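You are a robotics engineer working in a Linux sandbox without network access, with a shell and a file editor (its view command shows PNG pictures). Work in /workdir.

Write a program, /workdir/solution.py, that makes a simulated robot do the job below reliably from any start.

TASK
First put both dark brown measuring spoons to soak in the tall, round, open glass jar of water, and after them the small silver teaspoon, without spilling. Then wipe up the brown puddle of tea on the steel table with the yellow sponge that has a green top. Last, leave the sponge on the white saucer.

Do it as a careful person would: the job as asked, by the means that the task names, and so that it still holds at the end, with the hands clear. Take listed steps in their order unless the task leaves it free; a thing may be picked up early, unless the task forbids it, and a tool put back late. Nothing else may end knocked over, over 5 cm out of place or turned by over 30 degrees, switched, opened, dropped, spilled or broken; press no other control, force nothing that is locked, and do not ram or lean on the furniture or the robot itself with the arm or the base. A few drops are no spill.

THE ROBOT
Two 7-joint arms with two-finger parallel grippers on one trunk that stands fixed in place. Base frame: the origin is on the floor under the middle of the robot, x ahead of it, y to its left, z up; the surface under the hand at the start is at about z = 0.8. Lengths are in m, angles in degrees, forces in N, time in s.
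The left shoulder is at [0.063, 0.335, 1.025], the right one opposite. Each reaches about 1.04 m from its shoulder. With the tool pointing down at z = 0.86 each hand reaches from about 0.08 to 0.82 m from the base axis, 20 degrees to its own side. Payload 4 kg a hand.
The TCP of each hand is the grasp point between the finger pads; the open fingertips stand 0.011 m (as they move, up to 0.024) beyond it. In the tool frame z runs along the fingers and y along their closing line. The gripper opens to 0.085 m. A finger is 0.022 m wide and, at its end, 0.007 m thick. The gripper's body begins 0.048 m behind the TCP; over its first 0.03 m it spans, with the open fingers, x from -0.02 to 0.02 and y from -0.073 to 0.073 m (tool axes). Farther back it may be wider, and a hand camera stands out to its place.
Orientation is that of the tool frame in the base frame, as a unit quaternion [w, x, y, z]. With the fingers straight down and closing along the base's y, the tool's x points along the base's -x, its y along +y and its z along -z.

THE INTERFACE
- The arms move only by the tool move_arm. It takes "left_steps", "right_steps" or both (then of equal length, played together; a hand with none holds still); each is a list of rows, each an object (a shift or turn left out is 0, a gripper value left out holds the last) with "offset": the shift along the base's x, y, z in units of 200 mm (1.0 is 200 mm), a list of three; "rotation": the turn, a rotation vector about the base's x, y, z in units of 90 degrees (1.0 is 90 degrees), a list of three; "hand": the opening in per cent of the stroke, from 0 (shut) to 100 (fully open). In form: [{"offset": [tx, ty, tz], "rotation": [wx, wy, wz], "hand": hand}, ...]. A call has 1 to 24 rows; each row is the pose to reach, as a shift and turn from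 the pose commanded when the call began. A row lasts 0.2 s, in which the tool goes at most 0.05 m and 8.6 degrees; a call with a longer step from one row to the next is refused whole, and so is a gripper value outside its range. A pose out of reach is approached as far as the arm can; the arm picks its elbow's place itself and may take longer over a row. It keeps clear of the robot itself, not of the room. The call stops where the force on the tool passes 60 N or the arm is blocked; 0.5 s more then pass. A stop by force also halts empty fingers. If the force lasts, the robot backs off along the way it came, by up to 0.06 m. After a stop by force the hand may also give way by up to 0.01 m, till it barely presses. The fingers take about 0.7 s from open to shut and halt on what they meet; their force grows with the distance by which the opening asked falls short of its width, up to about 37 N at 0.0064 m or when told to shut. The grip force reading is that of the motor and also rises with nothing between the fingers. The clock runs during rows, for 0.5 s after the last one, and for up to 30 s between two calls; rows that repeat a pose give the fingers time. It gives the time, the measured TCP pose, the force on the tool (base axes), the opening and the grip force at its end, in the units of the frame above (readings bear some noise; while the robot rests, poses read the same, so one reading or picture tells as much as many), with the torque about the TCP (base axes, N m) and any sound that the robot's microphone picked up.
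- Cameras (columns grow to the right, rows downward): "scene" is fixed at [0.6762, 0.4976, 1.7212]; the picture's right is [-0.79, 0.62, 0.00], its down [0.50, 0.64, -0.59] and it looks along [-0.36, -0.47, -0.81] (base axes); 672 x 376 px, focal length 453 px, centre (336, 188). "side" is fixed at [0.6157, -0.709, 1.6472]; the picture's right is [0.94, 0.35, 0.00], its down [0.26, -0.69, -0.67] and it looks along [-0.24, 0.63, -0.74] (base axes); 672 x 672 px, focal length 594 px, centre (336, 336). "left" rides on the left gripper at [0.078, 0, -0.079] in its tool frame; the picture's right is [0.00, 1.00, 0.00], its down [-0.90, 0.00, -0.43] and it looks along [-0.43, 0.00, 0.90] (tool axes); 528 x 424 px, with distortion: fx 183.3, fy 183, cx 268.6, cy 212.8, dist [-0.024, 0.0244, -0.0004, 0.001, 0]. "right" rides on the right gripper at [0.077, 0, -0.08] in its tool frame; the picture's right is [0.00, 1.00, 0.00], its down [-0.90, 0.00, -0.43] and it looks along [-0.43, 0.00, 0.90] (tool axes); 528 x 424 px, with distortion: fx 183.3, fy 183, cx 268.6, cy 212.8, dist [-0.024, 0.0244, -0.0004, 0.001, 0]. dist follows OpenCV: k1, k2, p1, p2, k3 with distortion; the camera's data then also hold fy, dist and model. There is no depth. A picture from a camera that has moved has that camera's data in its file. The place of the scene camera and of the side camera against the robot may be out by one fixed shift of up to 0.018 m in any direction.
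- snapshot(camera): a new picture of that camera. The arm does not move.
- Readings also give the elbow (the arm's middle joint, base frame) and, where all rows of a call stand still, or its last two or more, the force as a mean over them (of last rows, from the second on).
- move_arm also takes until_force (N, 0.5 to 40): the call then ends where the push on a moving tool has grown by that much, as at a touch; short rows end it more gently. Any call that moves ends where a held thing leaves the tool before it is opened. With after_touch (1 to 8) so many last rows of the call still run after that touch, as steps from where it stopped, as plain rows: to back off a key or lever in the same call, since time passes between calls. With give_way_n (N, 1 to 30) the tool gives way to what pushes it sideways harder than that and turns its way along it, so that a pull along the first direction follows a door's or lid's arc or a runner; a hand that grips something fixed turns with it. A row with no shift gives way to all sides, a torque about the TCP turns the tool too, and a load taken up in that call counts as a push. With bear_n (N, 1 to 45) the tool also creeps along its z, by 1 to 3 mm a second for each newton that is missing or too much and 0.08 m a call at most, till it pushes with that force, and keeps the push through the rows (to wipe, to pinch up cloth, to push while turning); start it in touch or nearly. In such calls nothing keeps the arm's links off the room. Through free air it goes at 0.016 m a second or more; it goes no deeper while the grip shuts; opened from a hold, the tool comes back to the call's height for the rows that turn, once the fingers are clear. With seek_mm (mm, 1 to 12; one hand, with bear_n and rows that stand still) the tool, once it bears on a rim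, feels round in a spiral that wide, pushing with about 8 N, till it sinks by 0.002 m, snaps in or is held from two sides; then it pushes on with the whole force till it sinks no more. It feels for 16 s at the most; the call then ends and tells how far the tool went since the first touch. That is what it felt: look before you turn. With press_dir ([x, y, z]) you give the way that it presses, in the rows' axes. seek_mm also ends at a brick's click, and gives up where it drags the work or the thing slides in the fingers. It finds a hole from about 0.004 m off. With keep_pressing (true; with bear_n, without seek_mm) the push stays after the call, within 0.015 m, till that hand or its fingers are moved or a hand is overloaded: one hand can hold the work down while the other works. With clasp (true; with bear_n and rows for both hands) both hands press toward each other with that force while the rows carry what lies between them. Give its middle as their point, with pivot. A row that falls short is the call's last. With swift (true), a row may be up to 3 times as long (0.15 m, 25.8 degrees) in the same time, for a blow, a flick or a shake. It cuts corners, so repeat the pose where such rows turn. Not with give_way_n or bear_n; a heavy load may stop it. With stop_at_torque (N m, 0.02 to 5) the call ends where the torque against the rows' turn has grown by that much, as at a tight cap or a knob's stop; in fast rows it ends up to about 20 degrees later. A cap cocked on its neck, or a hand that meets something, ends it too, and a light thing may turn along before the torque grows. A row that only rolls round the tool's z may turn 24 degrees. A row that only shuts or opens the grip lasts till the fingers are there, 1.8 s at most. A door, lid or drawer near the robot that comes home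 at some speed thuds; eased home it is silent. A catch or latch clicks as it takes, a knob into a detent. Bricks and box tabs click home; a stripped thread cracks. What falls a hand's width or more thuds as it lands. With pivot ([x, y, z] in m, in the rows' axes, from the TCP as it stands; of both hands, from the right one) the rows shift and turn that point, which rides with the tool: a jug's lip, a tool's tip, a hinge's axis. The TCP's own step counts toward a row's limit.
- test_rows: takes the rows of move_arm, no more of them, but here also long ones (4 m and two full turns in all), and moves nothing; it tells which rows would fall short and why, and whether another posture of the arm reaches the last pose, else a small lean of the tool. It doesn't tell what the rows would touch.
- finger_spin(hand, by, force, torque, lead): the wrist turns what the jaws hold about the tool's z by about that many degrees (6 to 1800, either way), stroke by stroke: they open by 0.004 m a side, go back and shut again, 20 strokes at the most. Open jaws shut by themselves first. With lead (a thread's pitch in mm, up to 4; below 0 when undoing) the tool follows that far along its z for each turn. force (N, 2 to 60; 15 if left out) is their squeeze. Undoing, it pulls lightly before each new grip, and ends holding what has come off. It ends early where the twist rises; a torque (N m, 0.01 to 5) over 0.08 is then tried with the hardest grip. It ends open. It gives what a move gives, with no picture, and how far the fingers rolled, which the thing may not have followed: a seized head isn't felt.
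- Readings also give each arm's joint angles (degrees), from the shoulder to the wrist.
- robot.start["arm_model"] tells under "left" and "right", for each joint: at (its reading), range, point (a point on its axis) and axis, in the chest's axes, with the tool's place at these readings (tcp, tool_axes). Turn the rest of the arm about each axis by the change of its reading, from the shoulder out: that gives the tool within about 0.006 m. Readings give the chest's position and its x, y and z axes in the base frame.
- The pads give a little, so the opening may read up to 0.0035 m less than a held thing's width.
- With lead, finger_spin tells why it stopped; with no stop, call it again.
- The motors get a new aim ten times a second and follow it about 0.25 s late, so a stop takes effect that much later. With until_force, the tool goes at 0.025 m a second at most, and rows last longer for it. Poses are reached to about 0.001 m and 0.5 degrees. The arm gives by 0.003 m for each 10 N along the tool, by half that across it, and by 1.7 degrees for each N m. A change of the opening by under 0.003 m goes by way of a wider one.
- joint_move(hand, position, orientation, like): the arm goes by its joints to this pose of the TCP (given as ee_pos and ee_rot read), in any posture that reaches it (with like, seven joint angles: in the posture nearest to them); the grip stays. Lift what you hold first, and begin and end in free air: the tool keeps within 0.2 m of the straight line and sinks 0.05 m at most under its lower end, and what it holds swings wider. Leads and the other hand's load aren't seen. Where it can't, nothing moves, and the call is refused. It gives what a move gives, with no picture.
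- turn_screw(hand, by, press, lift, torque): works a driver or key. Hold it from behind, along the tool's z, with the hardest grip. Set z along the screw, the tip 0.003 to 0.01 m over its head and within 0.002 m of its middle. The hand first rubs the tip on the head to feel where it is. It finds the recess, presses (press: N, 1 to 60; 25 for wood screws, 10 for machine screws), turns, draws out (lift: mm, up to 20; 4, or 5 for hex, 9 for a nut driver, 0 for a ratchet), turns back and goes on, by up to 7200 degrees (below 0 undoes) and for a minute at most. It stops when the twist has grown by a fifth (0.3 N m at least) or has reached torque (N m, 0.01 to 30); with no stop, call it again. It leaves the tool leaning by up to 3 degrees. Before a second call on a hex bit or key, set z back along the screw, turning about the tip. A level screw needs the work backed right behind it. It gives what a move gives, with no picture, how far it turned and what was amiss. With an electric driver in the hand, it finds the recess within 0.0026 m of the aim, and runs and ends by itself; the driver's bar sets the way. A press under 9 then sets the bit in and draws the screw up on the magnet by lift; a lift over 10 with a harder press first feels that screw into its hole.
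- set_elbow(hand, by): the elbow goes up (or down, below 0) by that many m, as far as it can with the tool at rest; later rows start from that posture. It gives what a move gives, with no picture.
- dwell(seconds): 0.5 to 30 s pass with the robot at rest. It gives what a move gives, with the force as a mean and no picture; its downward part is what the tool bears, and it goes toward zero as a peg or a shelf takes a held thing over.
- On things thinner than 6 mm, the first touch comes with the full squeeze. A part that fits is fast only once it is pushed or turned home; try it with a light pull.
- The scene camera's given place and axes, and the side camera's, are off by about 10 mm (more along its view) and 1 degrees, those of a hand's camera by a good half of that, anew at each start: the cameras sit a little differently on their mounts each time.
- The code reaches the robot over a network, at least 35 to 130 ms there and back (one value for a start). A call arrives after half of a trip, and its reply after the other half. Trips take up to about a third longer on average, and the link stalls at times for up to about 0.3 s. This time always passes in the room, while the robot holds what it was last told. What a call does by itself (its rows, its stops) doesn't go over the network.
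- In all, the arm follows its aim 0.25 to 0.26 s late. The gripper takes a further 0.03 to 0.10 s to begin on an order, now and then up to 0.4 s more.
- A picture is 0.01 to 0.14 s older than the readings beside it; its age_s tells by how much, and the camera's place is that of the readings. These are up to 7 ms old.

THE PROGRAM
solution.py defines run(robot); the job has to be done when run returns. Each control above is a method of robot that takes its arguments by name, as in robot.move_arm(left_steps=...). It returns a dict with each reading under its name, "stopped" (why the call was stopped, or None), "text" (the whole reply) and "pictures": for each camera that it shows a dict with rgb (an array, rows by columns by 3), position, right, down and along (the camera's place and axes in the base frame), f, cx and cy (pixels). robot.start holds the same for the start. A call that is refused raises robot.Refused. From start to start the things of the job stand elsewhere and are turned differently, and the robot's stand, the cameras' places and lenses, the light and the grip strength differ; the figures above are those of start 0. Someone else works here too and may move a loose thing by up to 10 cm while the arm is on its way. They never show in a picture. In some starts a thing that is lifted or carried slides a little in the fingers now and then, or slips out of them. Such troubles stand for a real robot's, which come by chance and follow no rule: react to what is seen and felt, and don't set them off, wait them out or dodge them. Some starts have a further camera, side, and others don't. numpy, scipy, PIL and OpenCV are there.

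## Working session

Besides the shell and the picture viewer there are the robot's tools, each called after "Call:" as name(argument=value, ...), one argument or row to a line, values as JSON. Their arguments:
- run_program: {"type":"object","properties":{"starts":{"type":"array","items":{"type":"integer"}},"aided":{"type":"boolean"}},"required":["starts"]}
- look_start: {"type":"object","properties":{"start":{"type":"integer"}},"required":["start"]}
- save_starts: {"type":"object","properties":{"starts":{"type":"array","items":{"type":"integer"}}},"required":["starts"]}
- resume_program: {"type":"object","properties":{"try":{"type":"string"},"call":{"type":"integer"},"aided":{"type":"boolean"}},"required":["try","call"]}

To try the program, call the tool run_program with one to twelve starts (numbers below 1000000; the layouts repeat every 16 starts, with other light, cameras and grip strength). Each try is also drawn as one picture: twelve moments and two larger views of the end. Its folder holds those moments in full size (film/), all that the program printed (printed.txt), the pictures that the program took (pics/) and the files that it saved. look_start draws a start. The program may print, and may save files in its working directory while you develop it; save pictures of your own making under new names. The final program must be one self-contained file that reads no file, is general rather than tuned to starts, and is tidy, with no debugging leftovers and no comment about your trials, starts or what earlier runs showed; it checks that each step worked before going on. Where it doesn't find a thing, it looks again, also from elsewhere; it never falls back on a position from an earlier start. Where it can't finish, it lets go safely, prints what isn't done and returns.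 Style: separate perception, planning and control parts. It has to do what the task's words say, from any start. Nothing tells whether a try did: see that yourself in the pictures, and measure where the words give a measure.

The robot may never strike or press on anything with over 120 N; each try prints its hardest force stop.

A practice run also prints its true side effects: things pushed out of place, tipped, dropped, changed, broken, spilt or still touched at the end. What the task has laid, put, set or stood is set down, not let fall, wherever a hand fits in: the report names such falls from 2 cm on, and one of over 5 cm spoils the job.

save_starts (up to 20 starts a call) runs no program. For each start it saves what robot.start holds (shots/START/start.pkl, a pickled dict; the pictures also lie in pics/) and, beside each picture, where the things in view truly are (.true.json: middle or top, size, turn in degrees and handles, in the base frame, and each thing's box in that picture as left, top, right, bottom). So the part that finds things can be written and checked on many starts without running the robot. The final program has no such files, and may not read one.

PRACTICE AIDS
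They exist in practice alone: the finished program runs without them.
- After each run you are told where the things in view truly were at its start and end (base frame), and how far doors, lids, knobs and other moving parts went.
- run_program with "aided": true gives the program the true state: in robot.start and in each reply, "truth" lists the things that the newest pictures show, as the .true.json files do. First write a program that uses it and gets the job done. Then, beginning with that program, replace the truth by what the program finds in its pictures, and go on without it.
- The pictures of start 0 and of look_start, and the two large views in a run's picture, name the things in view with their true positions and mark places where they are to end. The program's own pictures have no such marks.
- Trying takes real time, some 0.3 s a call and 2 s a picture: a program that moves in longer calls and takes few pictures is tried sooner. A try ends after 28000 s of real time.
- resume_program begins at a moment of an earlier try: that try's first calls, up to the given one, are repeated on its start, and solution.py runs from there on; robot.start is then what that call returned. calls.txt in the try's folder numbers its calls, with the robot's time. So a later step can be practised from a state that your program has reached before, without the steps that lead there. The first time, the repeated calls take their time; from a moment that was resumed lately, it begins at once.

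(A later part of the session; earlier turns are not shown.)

```bash
cd /workdir && cat src/d_plan.py src/e_ctl.py
```

```text
# ======================================================================================
# Planning
# ======================================================================================

CLUTTER_HEIGHT, BACK_CLUTTER_HEIGHT = 0.105, 0.28
HIGH_CRUISE, LOW_CRUISE = TABLE_Z + 0.23, TABLE_Z + 0.08
SAFELY_OVER_TABLE_X = 0.44


def fingertip_z(opening):
    """How far the fingertips stand beyond the TCP."""
    return float(np.interp(opening, [0, 0.02, 0.03, 0.05, 0.07, 0.085], [0.024, 0.0237, 0.0232, 0.021, 0.0165, 0.011]))


def cross_section(x_low, x_high, y_half, z, spacing=0.012):
    """Points round a rectangular cross-section of the hand."""
    xs = np.linspace(x_low, x_high, 2 + int((x_high - x_low) / spacing))
    ys = np.linspace(-y_half, y_half, 2 + int(2 * y_half / spacing))
    return [(x, y, z) for x in xs for y in ys if x in (x_low, x_high) or abs(y) == y_half]


def hand_points(opening):
    """Points on the skin of the hand and the wrist, in the tool frame."""
    tip, half = fingertip_z(opening), opening / 2
    points = []
    for back in np.linspace(0, 0.0375, 7):
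        points += cross_section(-0.011, 0.011, half + 0.0075, tip - back, 0.03)
    for back, depth, width in ((0.042, 0.0135, half + 0.02), (0.046, 0.0135, half + 0.028), (0.051, 0.0135, half + 0.031),
                               (0.056, 0.019, half + 0.035), (0.066, 0.019, 0.044 + 0.4 * opening),
                               (0.077, 0.019, 0.054 + 0.3 * opening), (0.088, 0.02, 0.063 + 0.2 * opening)):
        points += cross_section(-depth, depth, width, tip - back)
    points += cross_section(-0.02, 0.02, 0.07, -0.075) + cross_section(-0.038, 0.038, 0.04, -0.075, 0.02)
    for z in (-0.087, -0.105, -0.125):
        points += cross_section(-0.057, 0.102, 0.025, z, 0.02) + cross_section(-0.03, 0.03, 0.045, z, 0.02)
    for z in (-0.14, -0.175):
        points += cross_section(-0.04, 0.083, 0.05, z, 0.025)
    for z in np.arange(-0.2, -0.37, -0.04):
        points += [(*(0.047 * heading(angle)), z) for angle in range(0, 360, 45)]
    return np.array(points)


def block_distance(sideways, above):
    """Distance from an upright block, given those from its side and from its top."""
    return np.hypot(np.maximum(sideways, 0), np.maximum(above, 0)) + np.minimum(np.maximum(sideways, above), 0)


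class Space:
    """The room that one hand may move in. load has points on what it holds; handled things are no obstacles."""

    def __init__(self, scene, side, other_arm, load, handled):
        self.scene, self.side, self.other_arm, self.load = scene, side, other_arm, load
        self.blocks = [block[1:] for block in scene.blocks() if all(block[0] is not thing for thing in handled)]
        self.blocks += [(np.zeros(2), np.zeros(2), 0.04, 2.0)]
        self.blocks += [(shoulder(s)[:2], shoulder(s)[:2], 0.06, 1.1) for s in MIRROR]
        ground = np.array(scene.open_ground + [np.array([x, y]) for x in (-0.3, 0.2) for y in (-0.45, 0.45)])
        self.ground_edges, self.back_x = ConvexHull(ground).equations, ground[:, 0].max()

    def gaps_to_things(self, points):
        gaps = [block_distance(segment_distance(points[..., :2], a, b) - radius, points[..., 2] - top).min()
                for a, b, radius, top in self.blocks]
        return gaps + [segment_distance(points, a, b).min() - 0.1 for a, b in itertools.pairwise(self.other_arm)]

    def gap_to_things(self, points):
        return min(self.gaps_to_things(points))

    def gap_to_clutter(self, points):
        inside = -(points[..., :2] @ self.ground_edges[:, :2].T + self.ground_edges[:, 2]).max(-1)
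        height = points[..., 2] - TABLE_Z
        return min(block_distance(inside, height - CLUTTER_HEIGHT).min(),
                   block_distance(self.back_x + 0.05 - points[..., 0], height - BACK_CLUTTER_HEIGHT).min())

    def gaps(self, poses, body):
        """The least gap to each thing, to the clutter and to the table."""
        points = placed(poses, body)
        return np.array([*self.gaps_to_things(points), self.gap_to_clutter(points), points[..., 2].min() - TABLE_Z])

    def overhang(self, poses):
        """How far a held thing gets toward the table's front edge, where it would be lost if it slipped."""
        return 0 if self.load is None else max(SAFELY_OVER_TABLE_X - placed(poses, self.load.mean(0)[None])[..., 0].min(), 0)

    def route(self, start, goal, body, cruise):
        """Waypoints from start to goal that keep clear and within the joints' ranges, or None."""
        if joint_margin(self.side, goal) < -2:
            return None
        most_overhang = self.overhang([start, goal]) + 0.02
        least_margin = min(0.0, joint_margin(self.side, start) - 2, joint_margin(self.side, goal) - 2)
        least_gaps = np.minimum(0.025, np.minimum(self.gaps(start, body), self.gaps(goal, body)) - 0.003)

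        def free(*waypoints):
            path = sample_path(waypoints)
            return (joint_margin(self.side, path) >= least_margin and self.overhang(path) <= most_overhang
                    and all((self.gaps(poses, body) >= least_gaps).all() for poses in (path[::4], path)))

        plain = (waypoints for waypoints in plain_routes(start, goal, cruise) if free(start, *waypoints))
        return next(plain, None) or winding_route(start, goal, free)


def plain_routes(start, goal, cruise):
    """Straight there, or up, across and down: first at the cruising height, then at others."""
    if distance(start, goal) < 0.15 or min(start[2], goal[2]) >= cruise:
        yield [goal]
    heights = [TABLE_Z + height for height in (0.08, 0.14, 0.23, 0.28, 0.33)]
    for height in sorted(heights, key=lambda height: abs(height - cruise) + (height < cruise)):
        up, over = at_height(start, max(height, start[2])), at_height(goal, max(height, goal[2]))
        for first in (shifted(up, *(0.3 * (goal - start)[:2])), up):
            yield [first, over, goal]
            for shift, yaw, tilt in ((0.4, 1, 0), (0.4, 0.5, 0), (0.4, 0.5, 1), (0.4, 0, 1), (1, 1, 0)):
                yield [first, first + (over - first) * [shift, shift, tilt, yaw, tilt, tilt], over, goal]


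def winding_route(start, goal, free):
    """Grows a tree of free moves from each end till the two meet; None if they don't."""
    def apart(a, b):
        return path_lengths([a, b], 0.1, 40)[-1]

    def nearest(tree, pose):
        return min(tree, key=lambda branch: apart(branch[-1], pose))

    random, trees = np.random.default_rng(0), ([[start]], [[goal]])
    for grown, spread in zip(itertools.cycle((0, 1)), np.linspace(0.12, 0.4, 900)):
        aim = start + (goal - start) * random.random(6) + random.normal(size=6) * [spread, spread, spread / 2, 30, 12, 0]
        branch = nearest(trees[grown], aim)
        branch = [*branch, branch[-1] + (aim - branch[-1]) / max(apart(branch[-1], aim), 1)]
        if free(*branch[-2:]):
            trees[grown].append(branch)
            other = nearest(trees[1 - grown], branch[-1])
            if free(branch[-1], other[-1]):
                return straightened(other + branch[::-1] if grown else branch + other[::-1], free)
    return None


def straightened(poses, free):
    """The waypoints after the first pose, without those that can be cut off."""
    last = next(i for i in range(len(poses) - 1, 0, -1) if i == 1 or free(poses[0], poses[i]))
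    return [poses[last]] + (straightened(poses[last:], free) if last < len(poses) - 1 else [])


def yaw_turns(side, yaw):
    """The unwrapped values of a yaw that this arm's wrist may take."""
    first = yaw % 360 - 360 * (side == "right")
    return [value for value in (first - 360, first, first + 360) if -90 < -MIRROR[side] * value < 450]


def way_to_look(space, start, body, cruise, targets, spots, liked_yaw=None, lowest=-0.55):
    """The way to a pose with the camera at one of the spots (best first) and the targets in clear view.

    lowest tells how far toward the fingers the view is free, as a slope against the tool's z.
    """
    yaws, pitches = np.meshgrid(-MIRROR[space.side] * np.arange(-30, 391, 15), [0, -12, 12, -25, 25, -38, 38, 50])
    poses = np.zeros((yaws.size, 6))
    poses[:, 3], poses[:, 4] = yaws.ravel(), pitches.ravel()
    axes = tool_axes(poses)
    turning = np.abs(poses[:, 3] - (start[3] if liked_yaw is None else liked_yaw)) / 90 + np.abs(poses[:, 4]) / 30
    options = []
    for rank, spot in enumerate(spots):
        x, y, z = np.moveaxis((np.asarray(targets) - spot) @ axes, -1, 0)
        in_view = ((x < 0.36 * z) & (x > lowest * z) & (np.abs(y) < 0.9 * z)).all(1)
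        poses[:, :3] = spot - axes @ CAMERA_IN_TOOL
        margins = joint_margins(space.side, poses)
        costs = rank / 2 + turning + np.maximum(15 - margins, 0) / 8
        options += [(costs[i], poses[i].copy()) for i in np.flatnonzero(in_view & (margins > 2))]
    options.sort(key=lambda option: option[0])
    free = (pose for _, pose in options if space.gaps(pose, body).min() > 0.025)
    return next(filter(None, (space.route(start, pose, body, cruise) for pose in itertools.islice(free, 5))), None)


def spots_over(middle, heights, direction):
    return [np.array([*(middle[:2] + shift * heading(direction)), TABLE_Z + height])
            for shifts in ((0, 0.03, -0.03, 0.07, -0.07), (-0.11, -0.15)) for height in heights for shift in shifts]


def spots_beside_jar(jar, dip_yaw):
    """Places from which the right camera sees the water past the left hand."""
    sides = bearing(shoulder("right")[:2] - jar) + np.array([40, 15, 65, -10, -35, 85])
    sides = sorted(sides, key=lambda side: -min(abs(wrap(side - dip_yaw - 180)), 70))
    return [np.array([*(jar + reach * heading(side)), z])
            for side in sides for reach, z in ((0.2, 1.2), (0.26, 1.22), (0.33, 1.25))]


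@dataclass
class Grasp:
    """The pose at which the fingers shut, and their opening on the way down."""
    pose: np.ndarray
    opening: float

    def above(self, height):
        return shifted(self.pose, dz=height)


def rate_grasp(space, grasp):
    """Higher is better; None if the hand can't get down there."""
    descent = np.array([grasp.above(height) for height in (0.06, 0.03, 0.0)])
    margin = joint_margin(space.side, descent)
    if margin < -2:
        return None
    points = placed(descent, hand_points(grasp.opening))
    to_things, to_clutter = space.gap_to_things(points), space.gap_to_clutter(points)
    if to_things < 0.003:
        return None
    return min(margin, 10) / 10 + min(to_things, 0.02) / 0.01 + min(to_clutter, 0) / 0.015


def best_grasp(space, options):
    """The best of (grasp, penalty) pairs, or None."""
    ratings = [(rate_grasp(space, grasp), penalty, grasp) for grasp, penalty in options]
    return best_of((rating - penalty, grasp) for rating, penalty, grasp in ratings if rating is not None)


def spoon_grasp(space, spoon):
    """Fingers on both edges of the handle, their tips on the table; best with the bowl under the camera."""
    along = spoon.kind.grip_at
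    opening = spoon.kind.width(along) + 0.017
    options = []
    for yaw, roll in itertools.product(yaw_turns(space.side, spoon.angle + 180), (0, -8, 8, -16, 16)):
        tips = spoon.point(along, abs(np.sin(np.radians(roll))) * (opening / 2 + 0.0075))
        options.append((Grasp(pose_placing([0, 0, fingertip_z(opening)], tips, yaw, 0, roll), opening), abs(roll) / 4))
    return best_grasp(space, options)


@dataclass
class Dip:
    """A spoon is lowered straight down to the release pose, where its bowl is over spot (from the jar's axis)."""
    release: np.ndarray
    spot: np.ndarray
    bowl_z: float

    def with_bowl_at(self, z):
        return shifted(self.release, dz=z - self.bowl_z)

    @property
    def over(self):
        return self.with_bowl_at(HANDLES_TOP_Z + 0.035)


def release_opening(hold):
    return hold.kind.width(hold.kind.grip_at) + 0.01


def dip_options(hold, hand):
    """Release poses at yaw 0 for a jar at the origin, as low as the hand fits, each with a rating."""
    steps = np.arange(-0.03, 0.031, 0.005)
    floor = JAR_FLOOR_Z + hold.kind.bowl_length / 2 - 0.002
    poses = np.array([pose_placing(hold.bowl, [x, y, floor], 0, hold.angle - lean, roll)
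                      for x, y, lean, roll in itertools.product(steps, steps, (8, 14, 20), (-8, 0, 8))
                      if np.hypot(x, y) <= 0.03])
    points = placed(poses, hand)
    from_rim = np.maximum(np.abs(distance(points, (0, 0)) - (JAR_RADIUS + JAR_INNER_RADIUS) / 2) - 0.0015, 0)
    needed = JAR_RIM_Z + np.sqrt(np.maximum(0.006**2 - from_rim**2, 0)) - points[..., 2]
    lifts = np.where(from_rim < 0.006, needed, 0).max(1).clip(0)
    poses[:, 2] += lifts
    spoon = placed(poses, hold.points())
    from_wall = JAR_INNER_RADIUS - np.where(spoon[..., 2] < JAR_RIM_Z + 0.005, distance(spoon, (0, 0)), 0).max(1)
    lean = hold.angle - poses[:, 4]
    ratings = 700 * np.minimum(from_wall, 0.007) - 200 * lifts + lean / 8 - np.abs(poses[:, 5]) / 16
    fit = (from_wall > 0.003) & (lifts + floor < JAR_RIM_Z - 0.015)
    return poses[fit], ratings[fit]


def clearance_from(standing):
    """A function that gives, for sets of points that come straight down, the least gap to the spoons in the jar."""
    low, step, gaps = np.array([-0.1, -0.1, TABLE_Z]), 0.002, np.ones((101, 101, 116), np.float32)
    for centre, radius in zip(*standing_spheres(standing)):
        x, y, z = (np.float32(cells * step + offset) for cells, offset in zip(np.indices(gaps.shape, sparse=True), low - centre))
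        gaps = np.minimum(gaps, np.sqrt(x * x + y * y + np.maximum(z, 0) ** 2) - np.float32(radius))

    def least_gap(points):
        cells = np.moveaxis(np.round((points - low) / step).astype(int), -1, 0)
        return gaps.ravel()[np.ravel_multi_index(cells, gaps.shape, mode="clip")].min(-1)

    return least_gap


def plan_dip(space, hold, liked_yaw=None, blocked=()):
    """The dip that keeps best clear of the jar, of the spoons in it and of the spots found blocked; or None."""
    jar, body = space.scene.jar, hand_points(release_opening(hold))
    poses, ratings = dip_options(hold, body)
    if not len(poses):
        return None
    spoon, hand = placed(poses, hold.points()), placed(poses, body[body[:, 2] > -0.09])
    bowls = placed(poses, hold.bowl[None])[:, 0]
    sunk = spoon - np.outer(np.maximum(bowls[:, 2] - JAR_FLOOR_Z - 0.04, 0), [0, 0, 1])[:, None]
    gap = clearance_from(space.scene.standing)
    liked_yaw, pull = (280, 1 / 60) if liked_yaw is None else (liked_yaw, 1 / 12)
    rated = []
    for yaw in np.arange(180, 381, 10):
        about = turn(2, yaw)
        turned = np.column_stack([poses[:, :3] @ about.T + [*jar, 0], poses[:, 3] + yaw, poses[:, 4:]])
        raised = turned + np.outer(HANDLES_TOP_Z + 0.035 - bowls[:, 2], np.eye(6)[2])
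        margins = np.minimum(joint_margins(space.side, turned), joint_margins(space.side, raised))
        if margins.max() < 1:
            continue
        spots = (bowls @ about.T)[:, :2]
        total = (ratings + np.minimum(margins, 15) / 4 - pull * abs(yaw - liked_yaw)
                 + 800 * np.minimum(gap(spoon @ about.T), 0.005) + 400 * np.minimum(gap(sunk @ about.T), 0.005)
                 + 1500 * np.minimum(gap(hand @ about.T), 0.006)
                 - sum(600 * np.maximum(0.025 - distance(spots, spot), 0) for spot in blocked))
        best = np.argmax(np.where(margins >= 1, total, -np.inf))
        dip = Dip(turned[best], spots[best], bowls[best, 2])
        points = placed(dip.release, body)
        if joint_margin(space.side, sample_path([dip.over, dip.release])) > 0 and space.gap_to_things(points) > 0.01:
            rated.append((total[best] + 500 * min(space.gap_to_clutter(points) - 0.01, 0), dip))
    return best_of(rated)


def sponge_pose(middle, yaw, pitch, bottom_z=TABLE_Z):
    """The fingertips end a little above the sponge's underside."""
    return pose_placing(np.array([0, 0, 0.021]), [*middle, bottom_z + 0.007], yaw, pitch)


def sponge_grasp(space, sponge):
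    """Across the sponge's width; over the saucer the fingertips stay above its rim."""
    bottom_z = SAUCER_BED_Z + 0.005 if sponge.raised else TABLE_Z
    return best_grasp(space, [(Grasp(sponge_pose(sponge.middle, yaw, pitch, bottom_z), FULL_OPENING), abs(pitch) / 6)
                              for flip in (0, 180) for yaw in yaw_turns(space.side, sponge.angle + flip)
                              for pitch in (0, -12, 12)])


def sponge_points():
    """The outline of the held sponge, in the tool frame."""
    return np.array(cross_section(-SPONGE_LENGTH / 2, SPONGE_LENGTH / 2, SPONGE_WIDTH / 2, 0.026, 0.02))


def wiping_strokes(space, tea, start_yaw, pitch):
    """Corners of a path that takes the sponge, broadside on, over all of the tea and back; None if there is no room."""
    body = np.vstack([hand_points(SPONGE_WIDTH), sponge_points()])
    rated = []
    for yaw, overshoot in itertools.product(-MIRROR[space.side] * np.arange(-30, 391, 15), (0.02, 0.005, -0.012)):
        along, across = tea @ heading(yaw), tea @ heading(yaw + 90)
        low, high = along.min() + 0.03, along.max() - 0.03
        lanes = np.linspace(low, high, 2 + int((high - low) / 0.055)) if high > low else [(low + high) / 2]
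        reach = max(np.ptp(across) / 2 + overshoot, 0.012)
        ends = (across.min() + across.max()) / 2 + np.array([-reach, reach])
        corners = np.array([sponge_pose(lane * heading(yaw) + end * heading(yaw + 90), yaw, pitch)
                            for i, lane in enumerate(lanes) for end in ends[::(-1) ** i]])
        path = sample_path([shifted(corners[0], dz=0.05), *corners])
        margin = joint_margin(space.side, path)
        if margin > 0:
            points = placed(path, body)
            gap = min(space.gap_to_things(points), 0.025 + 0.3 * space.gap_to_clutter(points))
            rating = 400 * min(gap, 0.025) + min(margin, 15) / 5 - abs(yaw - start_yaw) / 120 + 60 * overshoot
            if gap > 0.002:
                rated.append((rating, np.vstack([corners, corners[-2::-1]])))
    return best_of(rated)


def saucer_grasp(space, start_yaw, pitch):
    """The pose at which the held sponge lies in the middle of the saucer."""
    return best_grasp(space, [(Grasp(sponge_pose(space.scene.saucer, yaw, pitch, SAUCER_BED_Z), FULL_OPENING),
                               abs(yaw - start_yaw) / 180) for yaw in -MIRROR[space.side] * np.arange(-30, 391, 15)])

# ======================================================================================
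# Control
# ======================================================================================

class Setback(Exception):
    """A step did not work out; the table has to be looked at again."""


@dataclass
class Load:
    """What a hand holds: points on it in the tool frame, and the grasp that took it from the table."""
    points: np.ndarray
    grasp: Grasp


class Arm:
    """Moves one arm through poses and keeps its latest readings."""

    MAX_ROWS = 20

    def __init__(self, robot, side):
        self.robot, self.side = robot, side
        self.reply = robot.start
        self.mount = stated_mount(robot.start["pictures"][side], self.pose)
        self.load = None

    def view(self):
        return View(self.robot.snapshot(camera=self.side)["pictures"][self.side], self.pose, self.mount)

    def reading(self, name):
        return self.reply[f"{self.side}_{name}"]

    @property
    def opening(self):
        return self.reading("opening")

    @property
    def pose(self):
        """The measured pose."""
        w, x, y, z = self.reading("ee_rot")
        turned = Rotation.from_quat([x, y, z, w]) * Rotation.from_euler("y", 180, degrees=True)
        yaw, roll, pitch = turned.as_euler("ZXY", degrees=True)
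        pose = np.array([*self.reading("ee_pos"), yaw, -pitch, roll])
        swing = bearing(pose[:3] - WRIST_TO_TCP * tool_axes(pose)[:, 2] - shoulder(self.side))
        rough = rough_yaw(self.side, MIRROR[self.side] * swing, self.reading("joint angles")[6])
        pose[3] = rough + wrap(yaw - rough)
        return pose

    @property
    def line(self):
        """Shoulder, elbow, wrist and TCP."""
        pose = self.pose
        return np.array([shoulder(self.side), self.reading("elbow"), pose[:3] - WRIST_TO_TCP * tool_axes(pose)[:, 2], pose[:3]])

    @property
    def body(self):
        """Points on the hand and on what it holds, in the tool frame."""
        return np.vstack([hand_points(self.opening), *([self.load.points] if self.load else [])])

    def is_at(self, pose, tolerance, turn_tolerance):
        turned = Rotation.from_matrix(tool_axes(pose) @ tool_axes(self.pose).T).magnitude()
        return np.linalg.norm(pose[:3] - self.pose[:3]) < tolerance and np.degrees(turned) < turn_tolerance

    def play(self, poses, opening=None, **options):
        """One call of move_arm. Returns why it did not get to the last pose, or None."""
        offsets = (poses[:, :3] - self.pose[:3]) / 0.2
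        turns = Rotation.from_matrix(tool_axes(poses) @ tool_axes(self.pose).T).as_rotvec(degrees=True) / 90
        rows = [{"offset": offset.tolist(), "rotation": rotation.tolist()} for offset, rotation in zip(offsets, turns)]
        if opening is not None:
            rows[0]["hand"] = stroke_percent(opening)
        try:
            self.reply = self.robot.move_arm(**{f"{self.side}_steps": rows}, **options)
        except self.robot.Refused as refusal:
            return str(refusal)
        stopped = self.reply["stopped"]
        if self.load and (self.opening < 0.002 or "left the tool" in (stopped or "")):
            self.load, stopped = None, "what it held slipped out"
        if not stopped and not self.is_at(poses[-1], 0.02 if "bear_n" in options else 0.007, 3.0):
            stopped = "the arm fell short"
        return stopped

    def follow(self, waypoints, step=None, turn_step=7.5, opening=None, **options):
        """Goes through the waypoints, easing in and out. Returns why it did not arrive, or None."""
        waypoints = np.vstack([self.pose, waypoints])
        lengths = path_lengths(waypoints, step or (0.03 if self.load else 0.04), turn_step)
        if lengths[-1] < 0.07 and opening is None:
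            return None
        calls = int(np.ceil(lengths[-1] / (self.MAX_ROWS - 2)))
        for begin, end in itertools.pairwise(np.linspace(0, lengths[-1], calls + 1)):
            rows = np.arange(int(np.ceil(end - begin)) + 2)
            speed = np.minimum(np.minimum(rows + 1, rows[::-1] + 1) / 3, 1)
            poses = poses_along(waypoints, lengths, begin + (end - begin) * np.cumsum(speed) / speed.sum())
            if stopped := self.play(poses, opening, **options):
                return stopped
            opening = None
        return None

    def move(self, waypoints, **options):
        if stopped := self.follow(waypoints, **options):
            raise Setback(f"the {self.side} arm did not arrive: {stopped}")

    def touch(self, waypoints, step, force=2.5):
        """Creeps through the waypoints; True if it met something on the way."""
        stopped = self.follow(waypoints, step=step, turn_step=2.0, until_force=force)
        if stopped and "as much as was asked" not in stopped:
            raise Setback(f"the {self.side} arm did not arrive: {stopped}")
        return bool(stopped)

    def rise(self, height):
        self.move(shifted(self.pose, dz=height), step=0.015)

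    def trim(self, goal):
        """Takes out what the arm is off by, at the end of a move."""
        if not self.is_at(goal, 0.0015, 1.0):
            self.move(goal, step=0.01)

    def straighten(self):
        """The elbow creeps round from move to move, but the plans count on it being up. Needs free air."""
        if abs(self.reading("joint angles")[2]) > 30:
            with contextlib.suppress(self.robot.Refused):
                self.reply = self.robot.joint_move(
                    hand=self.side, position=list(self.reading("ee_pos")), orientation=list(self.reading("ee_rot")),
                    like=np.nan_to_num(joint_angles(self.side, self.pose)[0]).tolist())

    def set_opening(self, opening):
        self.reply = self.robot.move_arm(**{f"{self.side}_steps": [{"hand": stroke_percent(opening)}]})

    def let_go(self, opening):
        self.load = None
        self.set_opening(opening)


def stroke_percent(opening):
    return float(np.clip(100 * opening / FULL_OPENING, 0, 100))
```

```bash
cd /workdir && cat src/b_kin.py src/x_spy.py fake.py showlog.py pv.py
```

```text
# ======================================================================================
# Geometry and kinematics
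#
# A pose is [x, y, z, yaw, pitch, roll]. With all angles zero the fingers point down and
# the hand camera is on the robot's side. A positive pitch swings the fingers toward the
# yaw's direction, so that the camera comes to lie underneath. The yaw is not wrapped.
# ======================================================================================

MIRROR = {"left": -1, "right": 1}
UPPER_ARM, FOREARM, WRIST_TO_TCP = 0.4208, 0.3143, 0.3095
JOINT_LOW = np.array([-150, -110, -1, 14, -158, 20, -158])
JOINT_HIGH = np.array([150, 110, 1, 140, 158, 113, 158])
CAMERA_IN_TOOL = np.array([0.077, 0.0, -0.08])
FULL_OPENING = 0.085


def turn(axis, angle):
    """Rotation matrices about a base axis (0, 1, 2), for any array of angles."""
    angle = np.radians(angle)
    i, j = (axis + 1) % 3, (axis + 2) % 3
    matrix = np.zeros(np.shape(angle) + (3, 3))
    matrix[..., axis, axis] = 1
    matrix[..., i, i] = matrix[..., j, j] = np.cos(angle)
    matrix[..., j, i] = np.sin(angle)
    matrix[..., i, j] = -np.sin(angle)
    return matrix


def tool_axes(pose):
    pose = np.asarray(pose, float)
    return turn(2, pose[..., 3]) @ turn(0, pose[..., 5]) @ turn(1, 180 - pose[..., 4])


def heading(angle):
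    angle = np.radians(angle)
    return np.stack([np.cos(angle), np.sin(angle)], -1)


def bearing(vector):
    vector = np.asarray(vector)
    return np.degrees(np.arctan2(vector[..., 1], vector[..., 0]))


def wrap(angle, period=360):
    return (angle + period / 2) % period - period / 2


def best_of(rated):
    """The best of (rating, thing) pairs, or None if there are none."""
    return max(rated, key=lambda entry: entry[0], default=(0, None))[1]


def ring(middle, radius, z):
    return np.array([[*(middle[:2] + radius * heading(angle)), z] for angle in range(0, 360, 30)])


def distance(a, b):
    return np.linalg.norm(np.asarray(a)[..., :2] - np.asarray(b)[..., :2], axis=-1)


def segment_distance(points, a, b):
    along = np.clip((points - a) @ (b - a) / max((b - a) @ (b - a), 1e-12), 0, 1)
    return np.linalg.norm(points - a - along[..., None] * (b - a), axis=-1)


def placed(poses, points):
    """Points fixed to the tool, at each of the poses."""
    poses = np.atleast_2d(poses)
    return points @ np.swapaxes(tool_axes(poses), 1, 2) + poses[:, None, :3]


def pose_placing(point_in_tool, point, yaw, pitch=0.0, roll=0.0):
    """The pose that brings a point fixed to the tool to a point in the room."""
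    pose = np.array([0, 0, 0, yaw, pitch, roll], float)
    pose[:3] = np.asarray(point) - tool_axes(pose) @ point_in_tool
    return pose


def shifted(pose, dx=0.0, dy=0.0, dz=0.0):
    return pose + np.array([dx, dy, dz, 0, 0, 0])


def at_height(pose, z):
    return shifted(pose, dz=z - pose[2])


def shoulder(side):
    return np.array([0.06, -0.33 * MIRROR[side], 1.0247])


def joint_angles(side, poses):
    """Inverse kinematics with the elbow straight up; NaN where a pose is out of reach."""
    poses = np.atleast_2d(poses)
    axes = tool_axes(poses)
    wrist = poses[:, :3] - WRIST_TO_TCP * axes[:, :, 2] - shoulder(side)
    reach = np.linalg.norm(wrist, axis=1)
    with np.errstate(invalid="ignore"):
        elbow = 180 - np.degrees(np.arccos((UPPER_ARM**2 + FOREARM**2 - reach**2) / (2 * UPPER_ARM * FOREARM)))
        lift = np.degrees(np.arccos(wrist[:, 2] / reach)
                          - np.arccos((UPPER_ARM**2 + reach**2 - FOREARM**2) / (2 * UPPER_ARM * reach)))
    swing = bearing(wrist)
    rest = np.swapaxes(turn(2, swing) @ turn(1, lift + elbow), 1, 2) @ axes @ turn(2, 180)
    first = np.degrees(np.arctan2(rest[:, 1, 2], rest[:, 0, 2]))
    bend = np.degrees(np.arccos(np.clip(rest[:, 2, 2], -1, 1)))
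    last = np.degrees(np.arctan2(rest[:, 2, 1], -rest[:, 2, 0]))
    sign = MIRROR[side]
    return np.stack([sign * swing, lift, 0 * lift, elbow, -sign * first, bend, -sign * last], 1)


def joint_margins(side, poses):
    """Degrees left to the nearest joint limit at each pose; far below zero where the arm can't get there."""
    poses = np.atleast_2d(poses)
    angles = joint_angles(side, poses)
    margins = np.delete(np.minimum(angles - JOINT_LOW, JOINT_HIGH - angles), 2, axis=1).min(1)
    same_turn = np.abs(poses[:, 3] - rough_yaw(side, angles[:, 0], angles[:, 6])) < 180
    return np.where(same_turn, margins, -99.0)


def rough_yaw(side, first_joint, last_joint):
    """Tells which whole turn an unwrapped yaw is in."""
    return MIRROR[side] * (first_joint + last_joint - 180)


def joint_margin(side, path):
    """The least margin along a finely sampled path."""
    jumps = np.abs(np.diff(joint_angles(side, path), axis=0))
    return -99.0 if (jumps > 30).any() else float(joint_margins(side, path).min())


def path_lengths(waypoints, step, turn_step):
    """Running length of a path, counted in steps of the given size."""
    change = np.diff(waypoints, axis=0)
    size = np.maximum(np.linalg.norm(change[:, :3], axis=1) / step,
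                      np.linalg.norm(change[:, 3:], axis=1) / turn_step)
    return np.concatenate([[0], np.cumsum(size + 1e-9)])


def poses_along(waypoints, lengths, at):
    return np.stack([np.interp(at, lengths, column) for column in np.asarray(waypoints).T], 1)


def sample_path(waypoints, step=0.02, turn_step=6.0):
    lengths = path_lengths(waypoints, step, turn_step)
    return poses_along(waypoints, lengths, np.union1d(np.arange(0, lengths[-1], 1.0), lengths))



import pickle,time,traceback,sys
LOG=[];OUT=open('dbg.txt','w')
np.set_printoptions(precision=4,suppress=True,linewidth=250)
def D(*a): print(*a,file=OUT,flush=True)
def chain():
    f=sys._getframe(2); n=[]
    while f:
        if isinstance(f.f_locals.get('self'),Job) and not f.f_code.co_name.startswith('<'): n.append(f.f_code.co_name)
        f=f.f_back
    return [x for x in n if x not in('go','look','go_to_look','look_down_on','travel','persist')] or ['-']
class Spy:
    def __init__(s,robot):
        s.r=robot; s.start=robot.start; s.Refused=robot.Refused; s.last=robot.start
        for c,p in s.start['pictures'].items(): s.keep(c,'start',p,s.start)
    def keep(s,c,tag,pic,r):
        T=r.get('truth'); T=T['things'] if isinstance(T,dict) else T
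        LOG.append(dict(cam=c,tag=tag,pic=pic,truth=T,read={a:v for a,v in s.last.items() if a not in('pictures','text','truth')},
            mount={a.side:a.mount for a in JOB[0].arms} if JOB else None,scene=plain(JOB[0].scene) if JOB else None))
        if T and tag not in('start','sweep'): D('    truth',[(t['name'][:5],t['centre'],t.get('yaw'),t.get('tilt')) for t in T if any(n in t['name'] for n in('spoon','jar','sponge','saucer'))])
    def __getattr__(s,n):
        def f(**k):
            r=getattr(s.r,n)(**k); tag=chain()[0]
            if n=='snapshot':
                D(f"  pic {len(LOG)} {k['camera']} {tag}"); s.keep(k['camera'],tag,r['pictures'][k['camera']],r)
            else:
                s.last=r; h='left' if 'left_steps' in k or k.get('hand')=='left' else 'right'
                D(f"  {r['time']:6.1f} {tag[:14]:14} {h[0]} {len(k.get(h+'_steps',[])):2} {''.join(x[0].upper() for x in k if 'steps' not in x):1} p{r[h+'_ee_pos']} q{[round(x) for x in r[h+'_joint angles']]} F{r[h+'_force']} w{r[h+'_opening']} g{r[h+'_grasp_force']} {(r['stopped'] or '')[:80]} {r.get('sound','')}")
            return r
        return f
def plain(x):
    if isinstance(x,SpoonKind): return x.name+('' if x.bowl_depth>0 else ' down')
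    if isinstance(x,Hold): return dict(kind=plain(x.kind),axes=x.axes,origin=x.origin)
    if hasattr(x,'__dataclass_fields__'): return {k:plain(getattr(x,k)) for k in x.__dataclass_fields__}
    if isinstance(x,(list,tuple)): return [plain(v) for v in x]
    return x
def brief(x):
    if isinstance(x,Spoon): return f'{plain(x.kind)}{x.place}'
    if isinstance(x,Hold): return f'hold bowl{x.bowl} end{x.end} ang {x.angle:.1f}'
    if isinstance(x,(list,tuple)): return '['+', '.join(brief(v) for v in x)+']'
    if isinstance(x,np.ndarray) and x.size>40: return f'{x.shape} mean {x.mean(0)}'
    if isinstance(x,Outline): return 'outline'
    if isinstance(x,float): return f'{x:.3f}'
    return ' '.join(str(x).split())
def traced(name):
    g=globals()[name]
    def f(*a,**k):
        t=time.process_time(); r=g(*a,**k); D(f'    {name} {brief(r)} ({time.process_time()-t:.1f}s)')
        if name=='find_hold' and LOG: LOG[-1]['hold']=plain(a[1])
        return r
    globals()[name]=f
for _n in [n for n in list(globals()) if n.startswith('find_')]+'locate still_there sponge_in_fingers plan_dip spoon_grasp sponge_grasp saucer_grasp wiping_strokes'.split(): traced(_n)
JOB=[]
_init=Job.__init__
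def _j(s,robot): _init(s,robot); JOB[:]=[s]
Job.__init__=_j
_si=Setback.__init__
def _s(s,*a): _si(s,*a); D('SETBACK',*a)
Setback.__init__=_s
_run=run
def run(robot):
    LOG.clear(); JOB.clear(); spy=Spy(robot)
    try: _run(spy)
    except Exception: D(traceback.format_exc()); print('EXC',traceback.format_exc()[-400:])
    print('t',spy.last['time'])
    for e in LOG: e['pic']={**e['pic'],'rgb':cv2.imencode('.png',e['pic']['rgb'])[1]}
    pickle.dump(LOG,open('log.pkl','wb'))
"""kinematic stand-in for the robot with stubbed perception, to catch plain errors before a real run"""
import sys,pickle,json,numpy as np,time,copy,types,traceback
from scipy.spatial.transform import Rotation as Rot
def module():
    M=types.ModuleType('M'); sys.modules['M']=M
    exec(compile(''.join(open('src/'+f).read() for f in 'a_head.py b_kin.py c_see.py d_plan.py e_ctl.py f_job.py'.split()),'solution.py','exec'),M.__dict__); return M
M=module(); np.set_printoptions(precision=3,suppress=True,linewidth=200)
PUD={0:(.589,-.127),1:(.588,-.126),2:(.639,-.126),3:(.64,-.177),4:(.688,-.074),5:(.639,-.177),6:(.589,-.127),7:(.69,-.178),8:(.639,-.127),9:(.639,-.077),10:(.639,-.126),11:(.636,-.175)}
def layout(n):
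    T={}
    for c in('scene','side','left','right'):
        for t in json.load(open(f'shots/{n}/pics/000_{c}.true.json'))['things']: T[(t['name'],tuple(t['centre']))]=t
    sc=M.Scene()
    for t in T.values():
        c=np.array(t['centre'][:2])
        if t['name']=='measuring spoon': sc.spoons.append(M.Spoon(M.MEASURING_SPOON,c,t['yaw']))
        if t['name']=='teaspoon': sc.spoons.append(M.Spoon(M.TEASPOON,c,t['yaw']))
        if 'jar' in t['name']: sc.jar=c
        if t['name']=='saucer': sc.saucer=c
        if t['name']=='sponge':
            k=np.array(t['corners'])[:,:2]; e=max([k[1]-k[0],k[2]-k[1]],key=np.linalg.norm); sc.sponge=M.Sponge(c,float(M.bearing(e)),0.8)
    g=M.grid_round(np.array(PUD.get(n,(.64,-.127))),0.04); sc.puddle=g[M.distance(g,g.mean((0,1)))<0.038]
    return sc
class Fake:
    class Refused(Exception): pass
    def __init__(s,n,verbose):
        s.start=pickle.load(open(f'shots/{n}/start.pkl','rb')); s.s=dict(s.start); s.s['stopped']=None; s.v=verbose; s.sc=layout(n); s.worst=99
    def snapshot(s,camera): return dict(pictures={camera:s.start['pictures'][camera]})
    def joint_move(s,**k): return s.s
    def move_arm(s,left_steps=None,right_steps=None,**k):
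        h='left' if left_steps else 'right'; rows=left_steps or right_steps; assert len(rows)<=24
        q=s.s[h+'_ee_rot']; R0=Rot.from_quat([*q[1:],q[0]]); p0=np.array(s.s[h+'_ee_pos']); pp,Rp=p0,R0; s.s=dict(s.s); s.s['stopped']=None
        for r in rows:
            p=p0+0.2*np.array(r.get('offset',[0,0,0])); R=Rot.from_rotvec(np.array(r.get('rotation',[0,0,0]))*np.pi/2)*R0
            assert np.linalg.norm(p-pp)<=0.05 and np.degrees((R*Rp.inv()).magnitude())<=8.6,(np.linalg.norm(p-pp),np.degrees((R*Rp.inv()).magnitude())); pp,Rp=p,R
            if 'hand' in r: s.s[h+'_opening']=r['hand']*0.00085 or s.s[h+'_opening']-0.017
            if 'until_force' in k and p[2]<(0.8225 if h=='left' else 0.8275): s.s['stopped']='as much as was asked'; break
        q=R.as_quat(); s.s[h+'_ee_pos']=np.round(p,4).tolist(); s.s[h+'_ee_rot']=[q[3],*q[:3]]
        yaw,roll,pitch=(R*Rot.from_euler('y',180,degrees=True)).as_euler('ZXY',degrees=True); po=np.array([*p,yaw,-pitch,roll])
        j=s.s[h+'_joint angles']=M.joint_angles(h,po)[0].tolist(); s.s[h+'_elbow']=(M.shoulder(h)+M.turn(2,M.MIRROR[h]*j[0])@M.turn(1,j[1])@[0,0,M.UPPER_ARM]).tolist(); s.s['time']+=0.2*len(rows)+0.5
        if s.v: print(f"{s.s['time']:6.1f}",h[0],len(rows),po,np.round(j),sys._getframe(4).f_code.co_name)
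        return s.s
def one(n,verbose=False):
    f=Fake(n,verbose); sc=f.sc; out=[]; st={'n':0}
    class Cal:
        def __init__(s,v): s.views=v; s.mount=v[0].mount
        def refine(s,l): pass
    M.Calibration=Cal; M.find_landmarks=lambda v:[]
    M.find_jar=lambda *a,**k:sc.jar; M.find_saucer=lambda *a:sc.saucer; M.find_puddle=lambda *a:sc.puddle
    def fs(v,g,s):
        if sys._getframe(1).f_code.co_name=='check_sponge_on_saucer': return M.Sponge(sc.saucer,0,0.81)
        return sc.sponge
    M.find_sponge=fs
    M.find_spoons=lambda v,kind,g,count,scene:[copy.copy(x) for x in (scene.lying(kind) if len(v)<3 else sc.lying(kind))][:count]
    M.still_there=lambda *a:True; M.sponge_in_fingers=lambda v:True; M.find_hold=lambda v,h:h; M.find_tea_left=lambda *a:[]
    def stand(v,jar,kind,most):
        st['n']+=kind.dark
        return [np.array([[-0.025,0.01,0.824],[0.052,-0.02,0.973]]),np.array([[0.01,0.024,0.824],[0.01,-0.055,0.973]])][:min(most,st['n'])]
    M.find_standing=stand
    pd=M.plan_dip
    def plan(*a):
        t=time.process_time(); d=pd(*a); out.append(f'dip {d and d.release} bz {d and round(d.bowl_z,3)} {time.process_time()-t:.1f}s'); return d
    wr=M.winding_route
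    def wind(*a):
        t=time.process_time(); d=wr(*a); out.append(f"wind {a[0]} {d and np.array(d).round(2).tolist()} {time.process_time()-t:.1f}s"); return d
    M.winding_route=wind; M.plan_dip=plan; M.print=lambda *a:out.append(' '.join(map(str,a))); t=time.process_time()
    try: M.run(f)
    except Exception: out.append(traceback.format_exc())
    M.plan_dip=pd; M.winding_route=wr
    return f"== {n} t {f.s['time']:.0f} cpu {time.process_time()-t:.0f}\n  "+'\n  '.join(out)
if __name__=='__main__':
    a=[int(x) for x in sys.argv[1:]]
    if len(a)==1: print(one(a[0],True))
    else:
        from multiprocessing import Pool
        for o in Pool(2).map(one,a or range(16)): print(o)
import sys,pickle
from mont import *
def load(d):
    L=pickle.load(open(d+'/log.pkl','rb'))
    for e in L:
        if e['pic']['rgb'].ndim<3: e['pic']['rgb']=cv2.imdecode(e['pic']['rgb'],1)
    return L
def bgr(e,g=0.7):
    a=e['pic']['rgb'][...,::-1]
    return np.clip(255*(a/255.)**g,0,255).astype(np.uint8)
if __name__=='__main__':
    L=load(sys.argv[1]); idx=[int(x) for x in sys.argv[4:]] or range(len(L))
    cv2.imwrite('v/a.png',montage([bgr(L[i]) for i in idx],int(sys.argv[2]),float(sys.argv[3]),[f"{i} {L[i]['cam']} {L[i]['tag']}" for i in idx]))
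import pickle,sys,time,glob
exec(''.join(open('src/'+f).read() for f in('a_head.py','b_kin.py','c_see.py')))
from showlog import load,bgr,montage
np.set_printoptions(precision=3,suppress=True,linewidth=200)
def truths(L,idx):
    d={}
    for i in idx:
        for t in L[i].get('truth') or []:
            d[(t['name'],round(t['centre'][1],2) if 'meas' in t['name'] else 0)]=t
    return list(d.values())
def get(T,n): return [t for t in T if t['name']==n or n=='jar' and 'jar' in t['name']]
def splace(t):
    k=TEASPOON if 'tea' in t['name'] else MEASURING_SPOON
    return np.array([*(np.array(t['centre'][:2])-(0 if k is TEASPOON else 0.001)*heading(t['yaw'])),t['yaw']])
def draw(im,view,o,col=(0,0,255),k=1):
    for p in view.project(o.points if hasattr(o,'points') else o): cv2.circle(im,tuple(np.round((p*k+(k-1)/2)*16).astype(int)),8,col,-1,cv2.LINE_AA,4)
def big(e,k=2,g=0.7): return cv2.resize(bgr(e,g),None,fx=k,fy=k,interpolation=cv2.INTER_CUBIC)
def tpose(e):
    r=e['read']; c=e['cam']; w,x,y,z=r[c+'_ee_rot']
    yaw,roll,pitch=(Rotation.from_quat([x,y,z,w])*Rotation.from_euler('y',180,degrees=True)).as_euler('ZXY',degrees=True)
    return np.array([*r[c+'_ee_pos'],yaw,-pitch,roll])


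def calib(L,side,tags=('start','s'),n=5):
    E=[e for e in L if e['cam']==side and e['tag'] in tags and e['read'][side+'_opening']>0.083][:n]
    m0=stated_mount(E[0]['pic'],tpose(E[0]))
    V=[View(e['pic'],tpose(e),m0) for e in E]; m=Calibration(V); W=[v.with_mount(m.mount) for v in V]
    o=SPOON_OUTLINES[MEASURING_SPOON]; th=[]
    if side=='left': th+=[(o,p) for p in search(W,o,ground_grid((0.15,-0.2),(0.65,0.65)),np.arange(-20,21,4),2)]
    else: th+=[(SAUCER_OUTLINE,p) for p in search(W,SAUCER_OUTLINE,ground_grid((0.15,-0.65),(0.9,0.2)),count=1)]
    m.refine(th); return m.mount
import os
MOUNTS=pickle.load(open('mounts5.pkl','rb')) if os.path.exists('mounts5.pkl') else {}
def view(L,i,n):
    e=L[i]; return View(e['pic'],tpose(e),MOUNTS[n,e['cam']])
def pmap(f,x):
    from multiprocessing import Pool
    cv2.setNumThreads(1)
    with Pool(2) as P: return P.map(f,x)
def lview(L,i):
    e=L[i]; return View(e['pic'],tpose(e),e['mount'][e['cam']])
```

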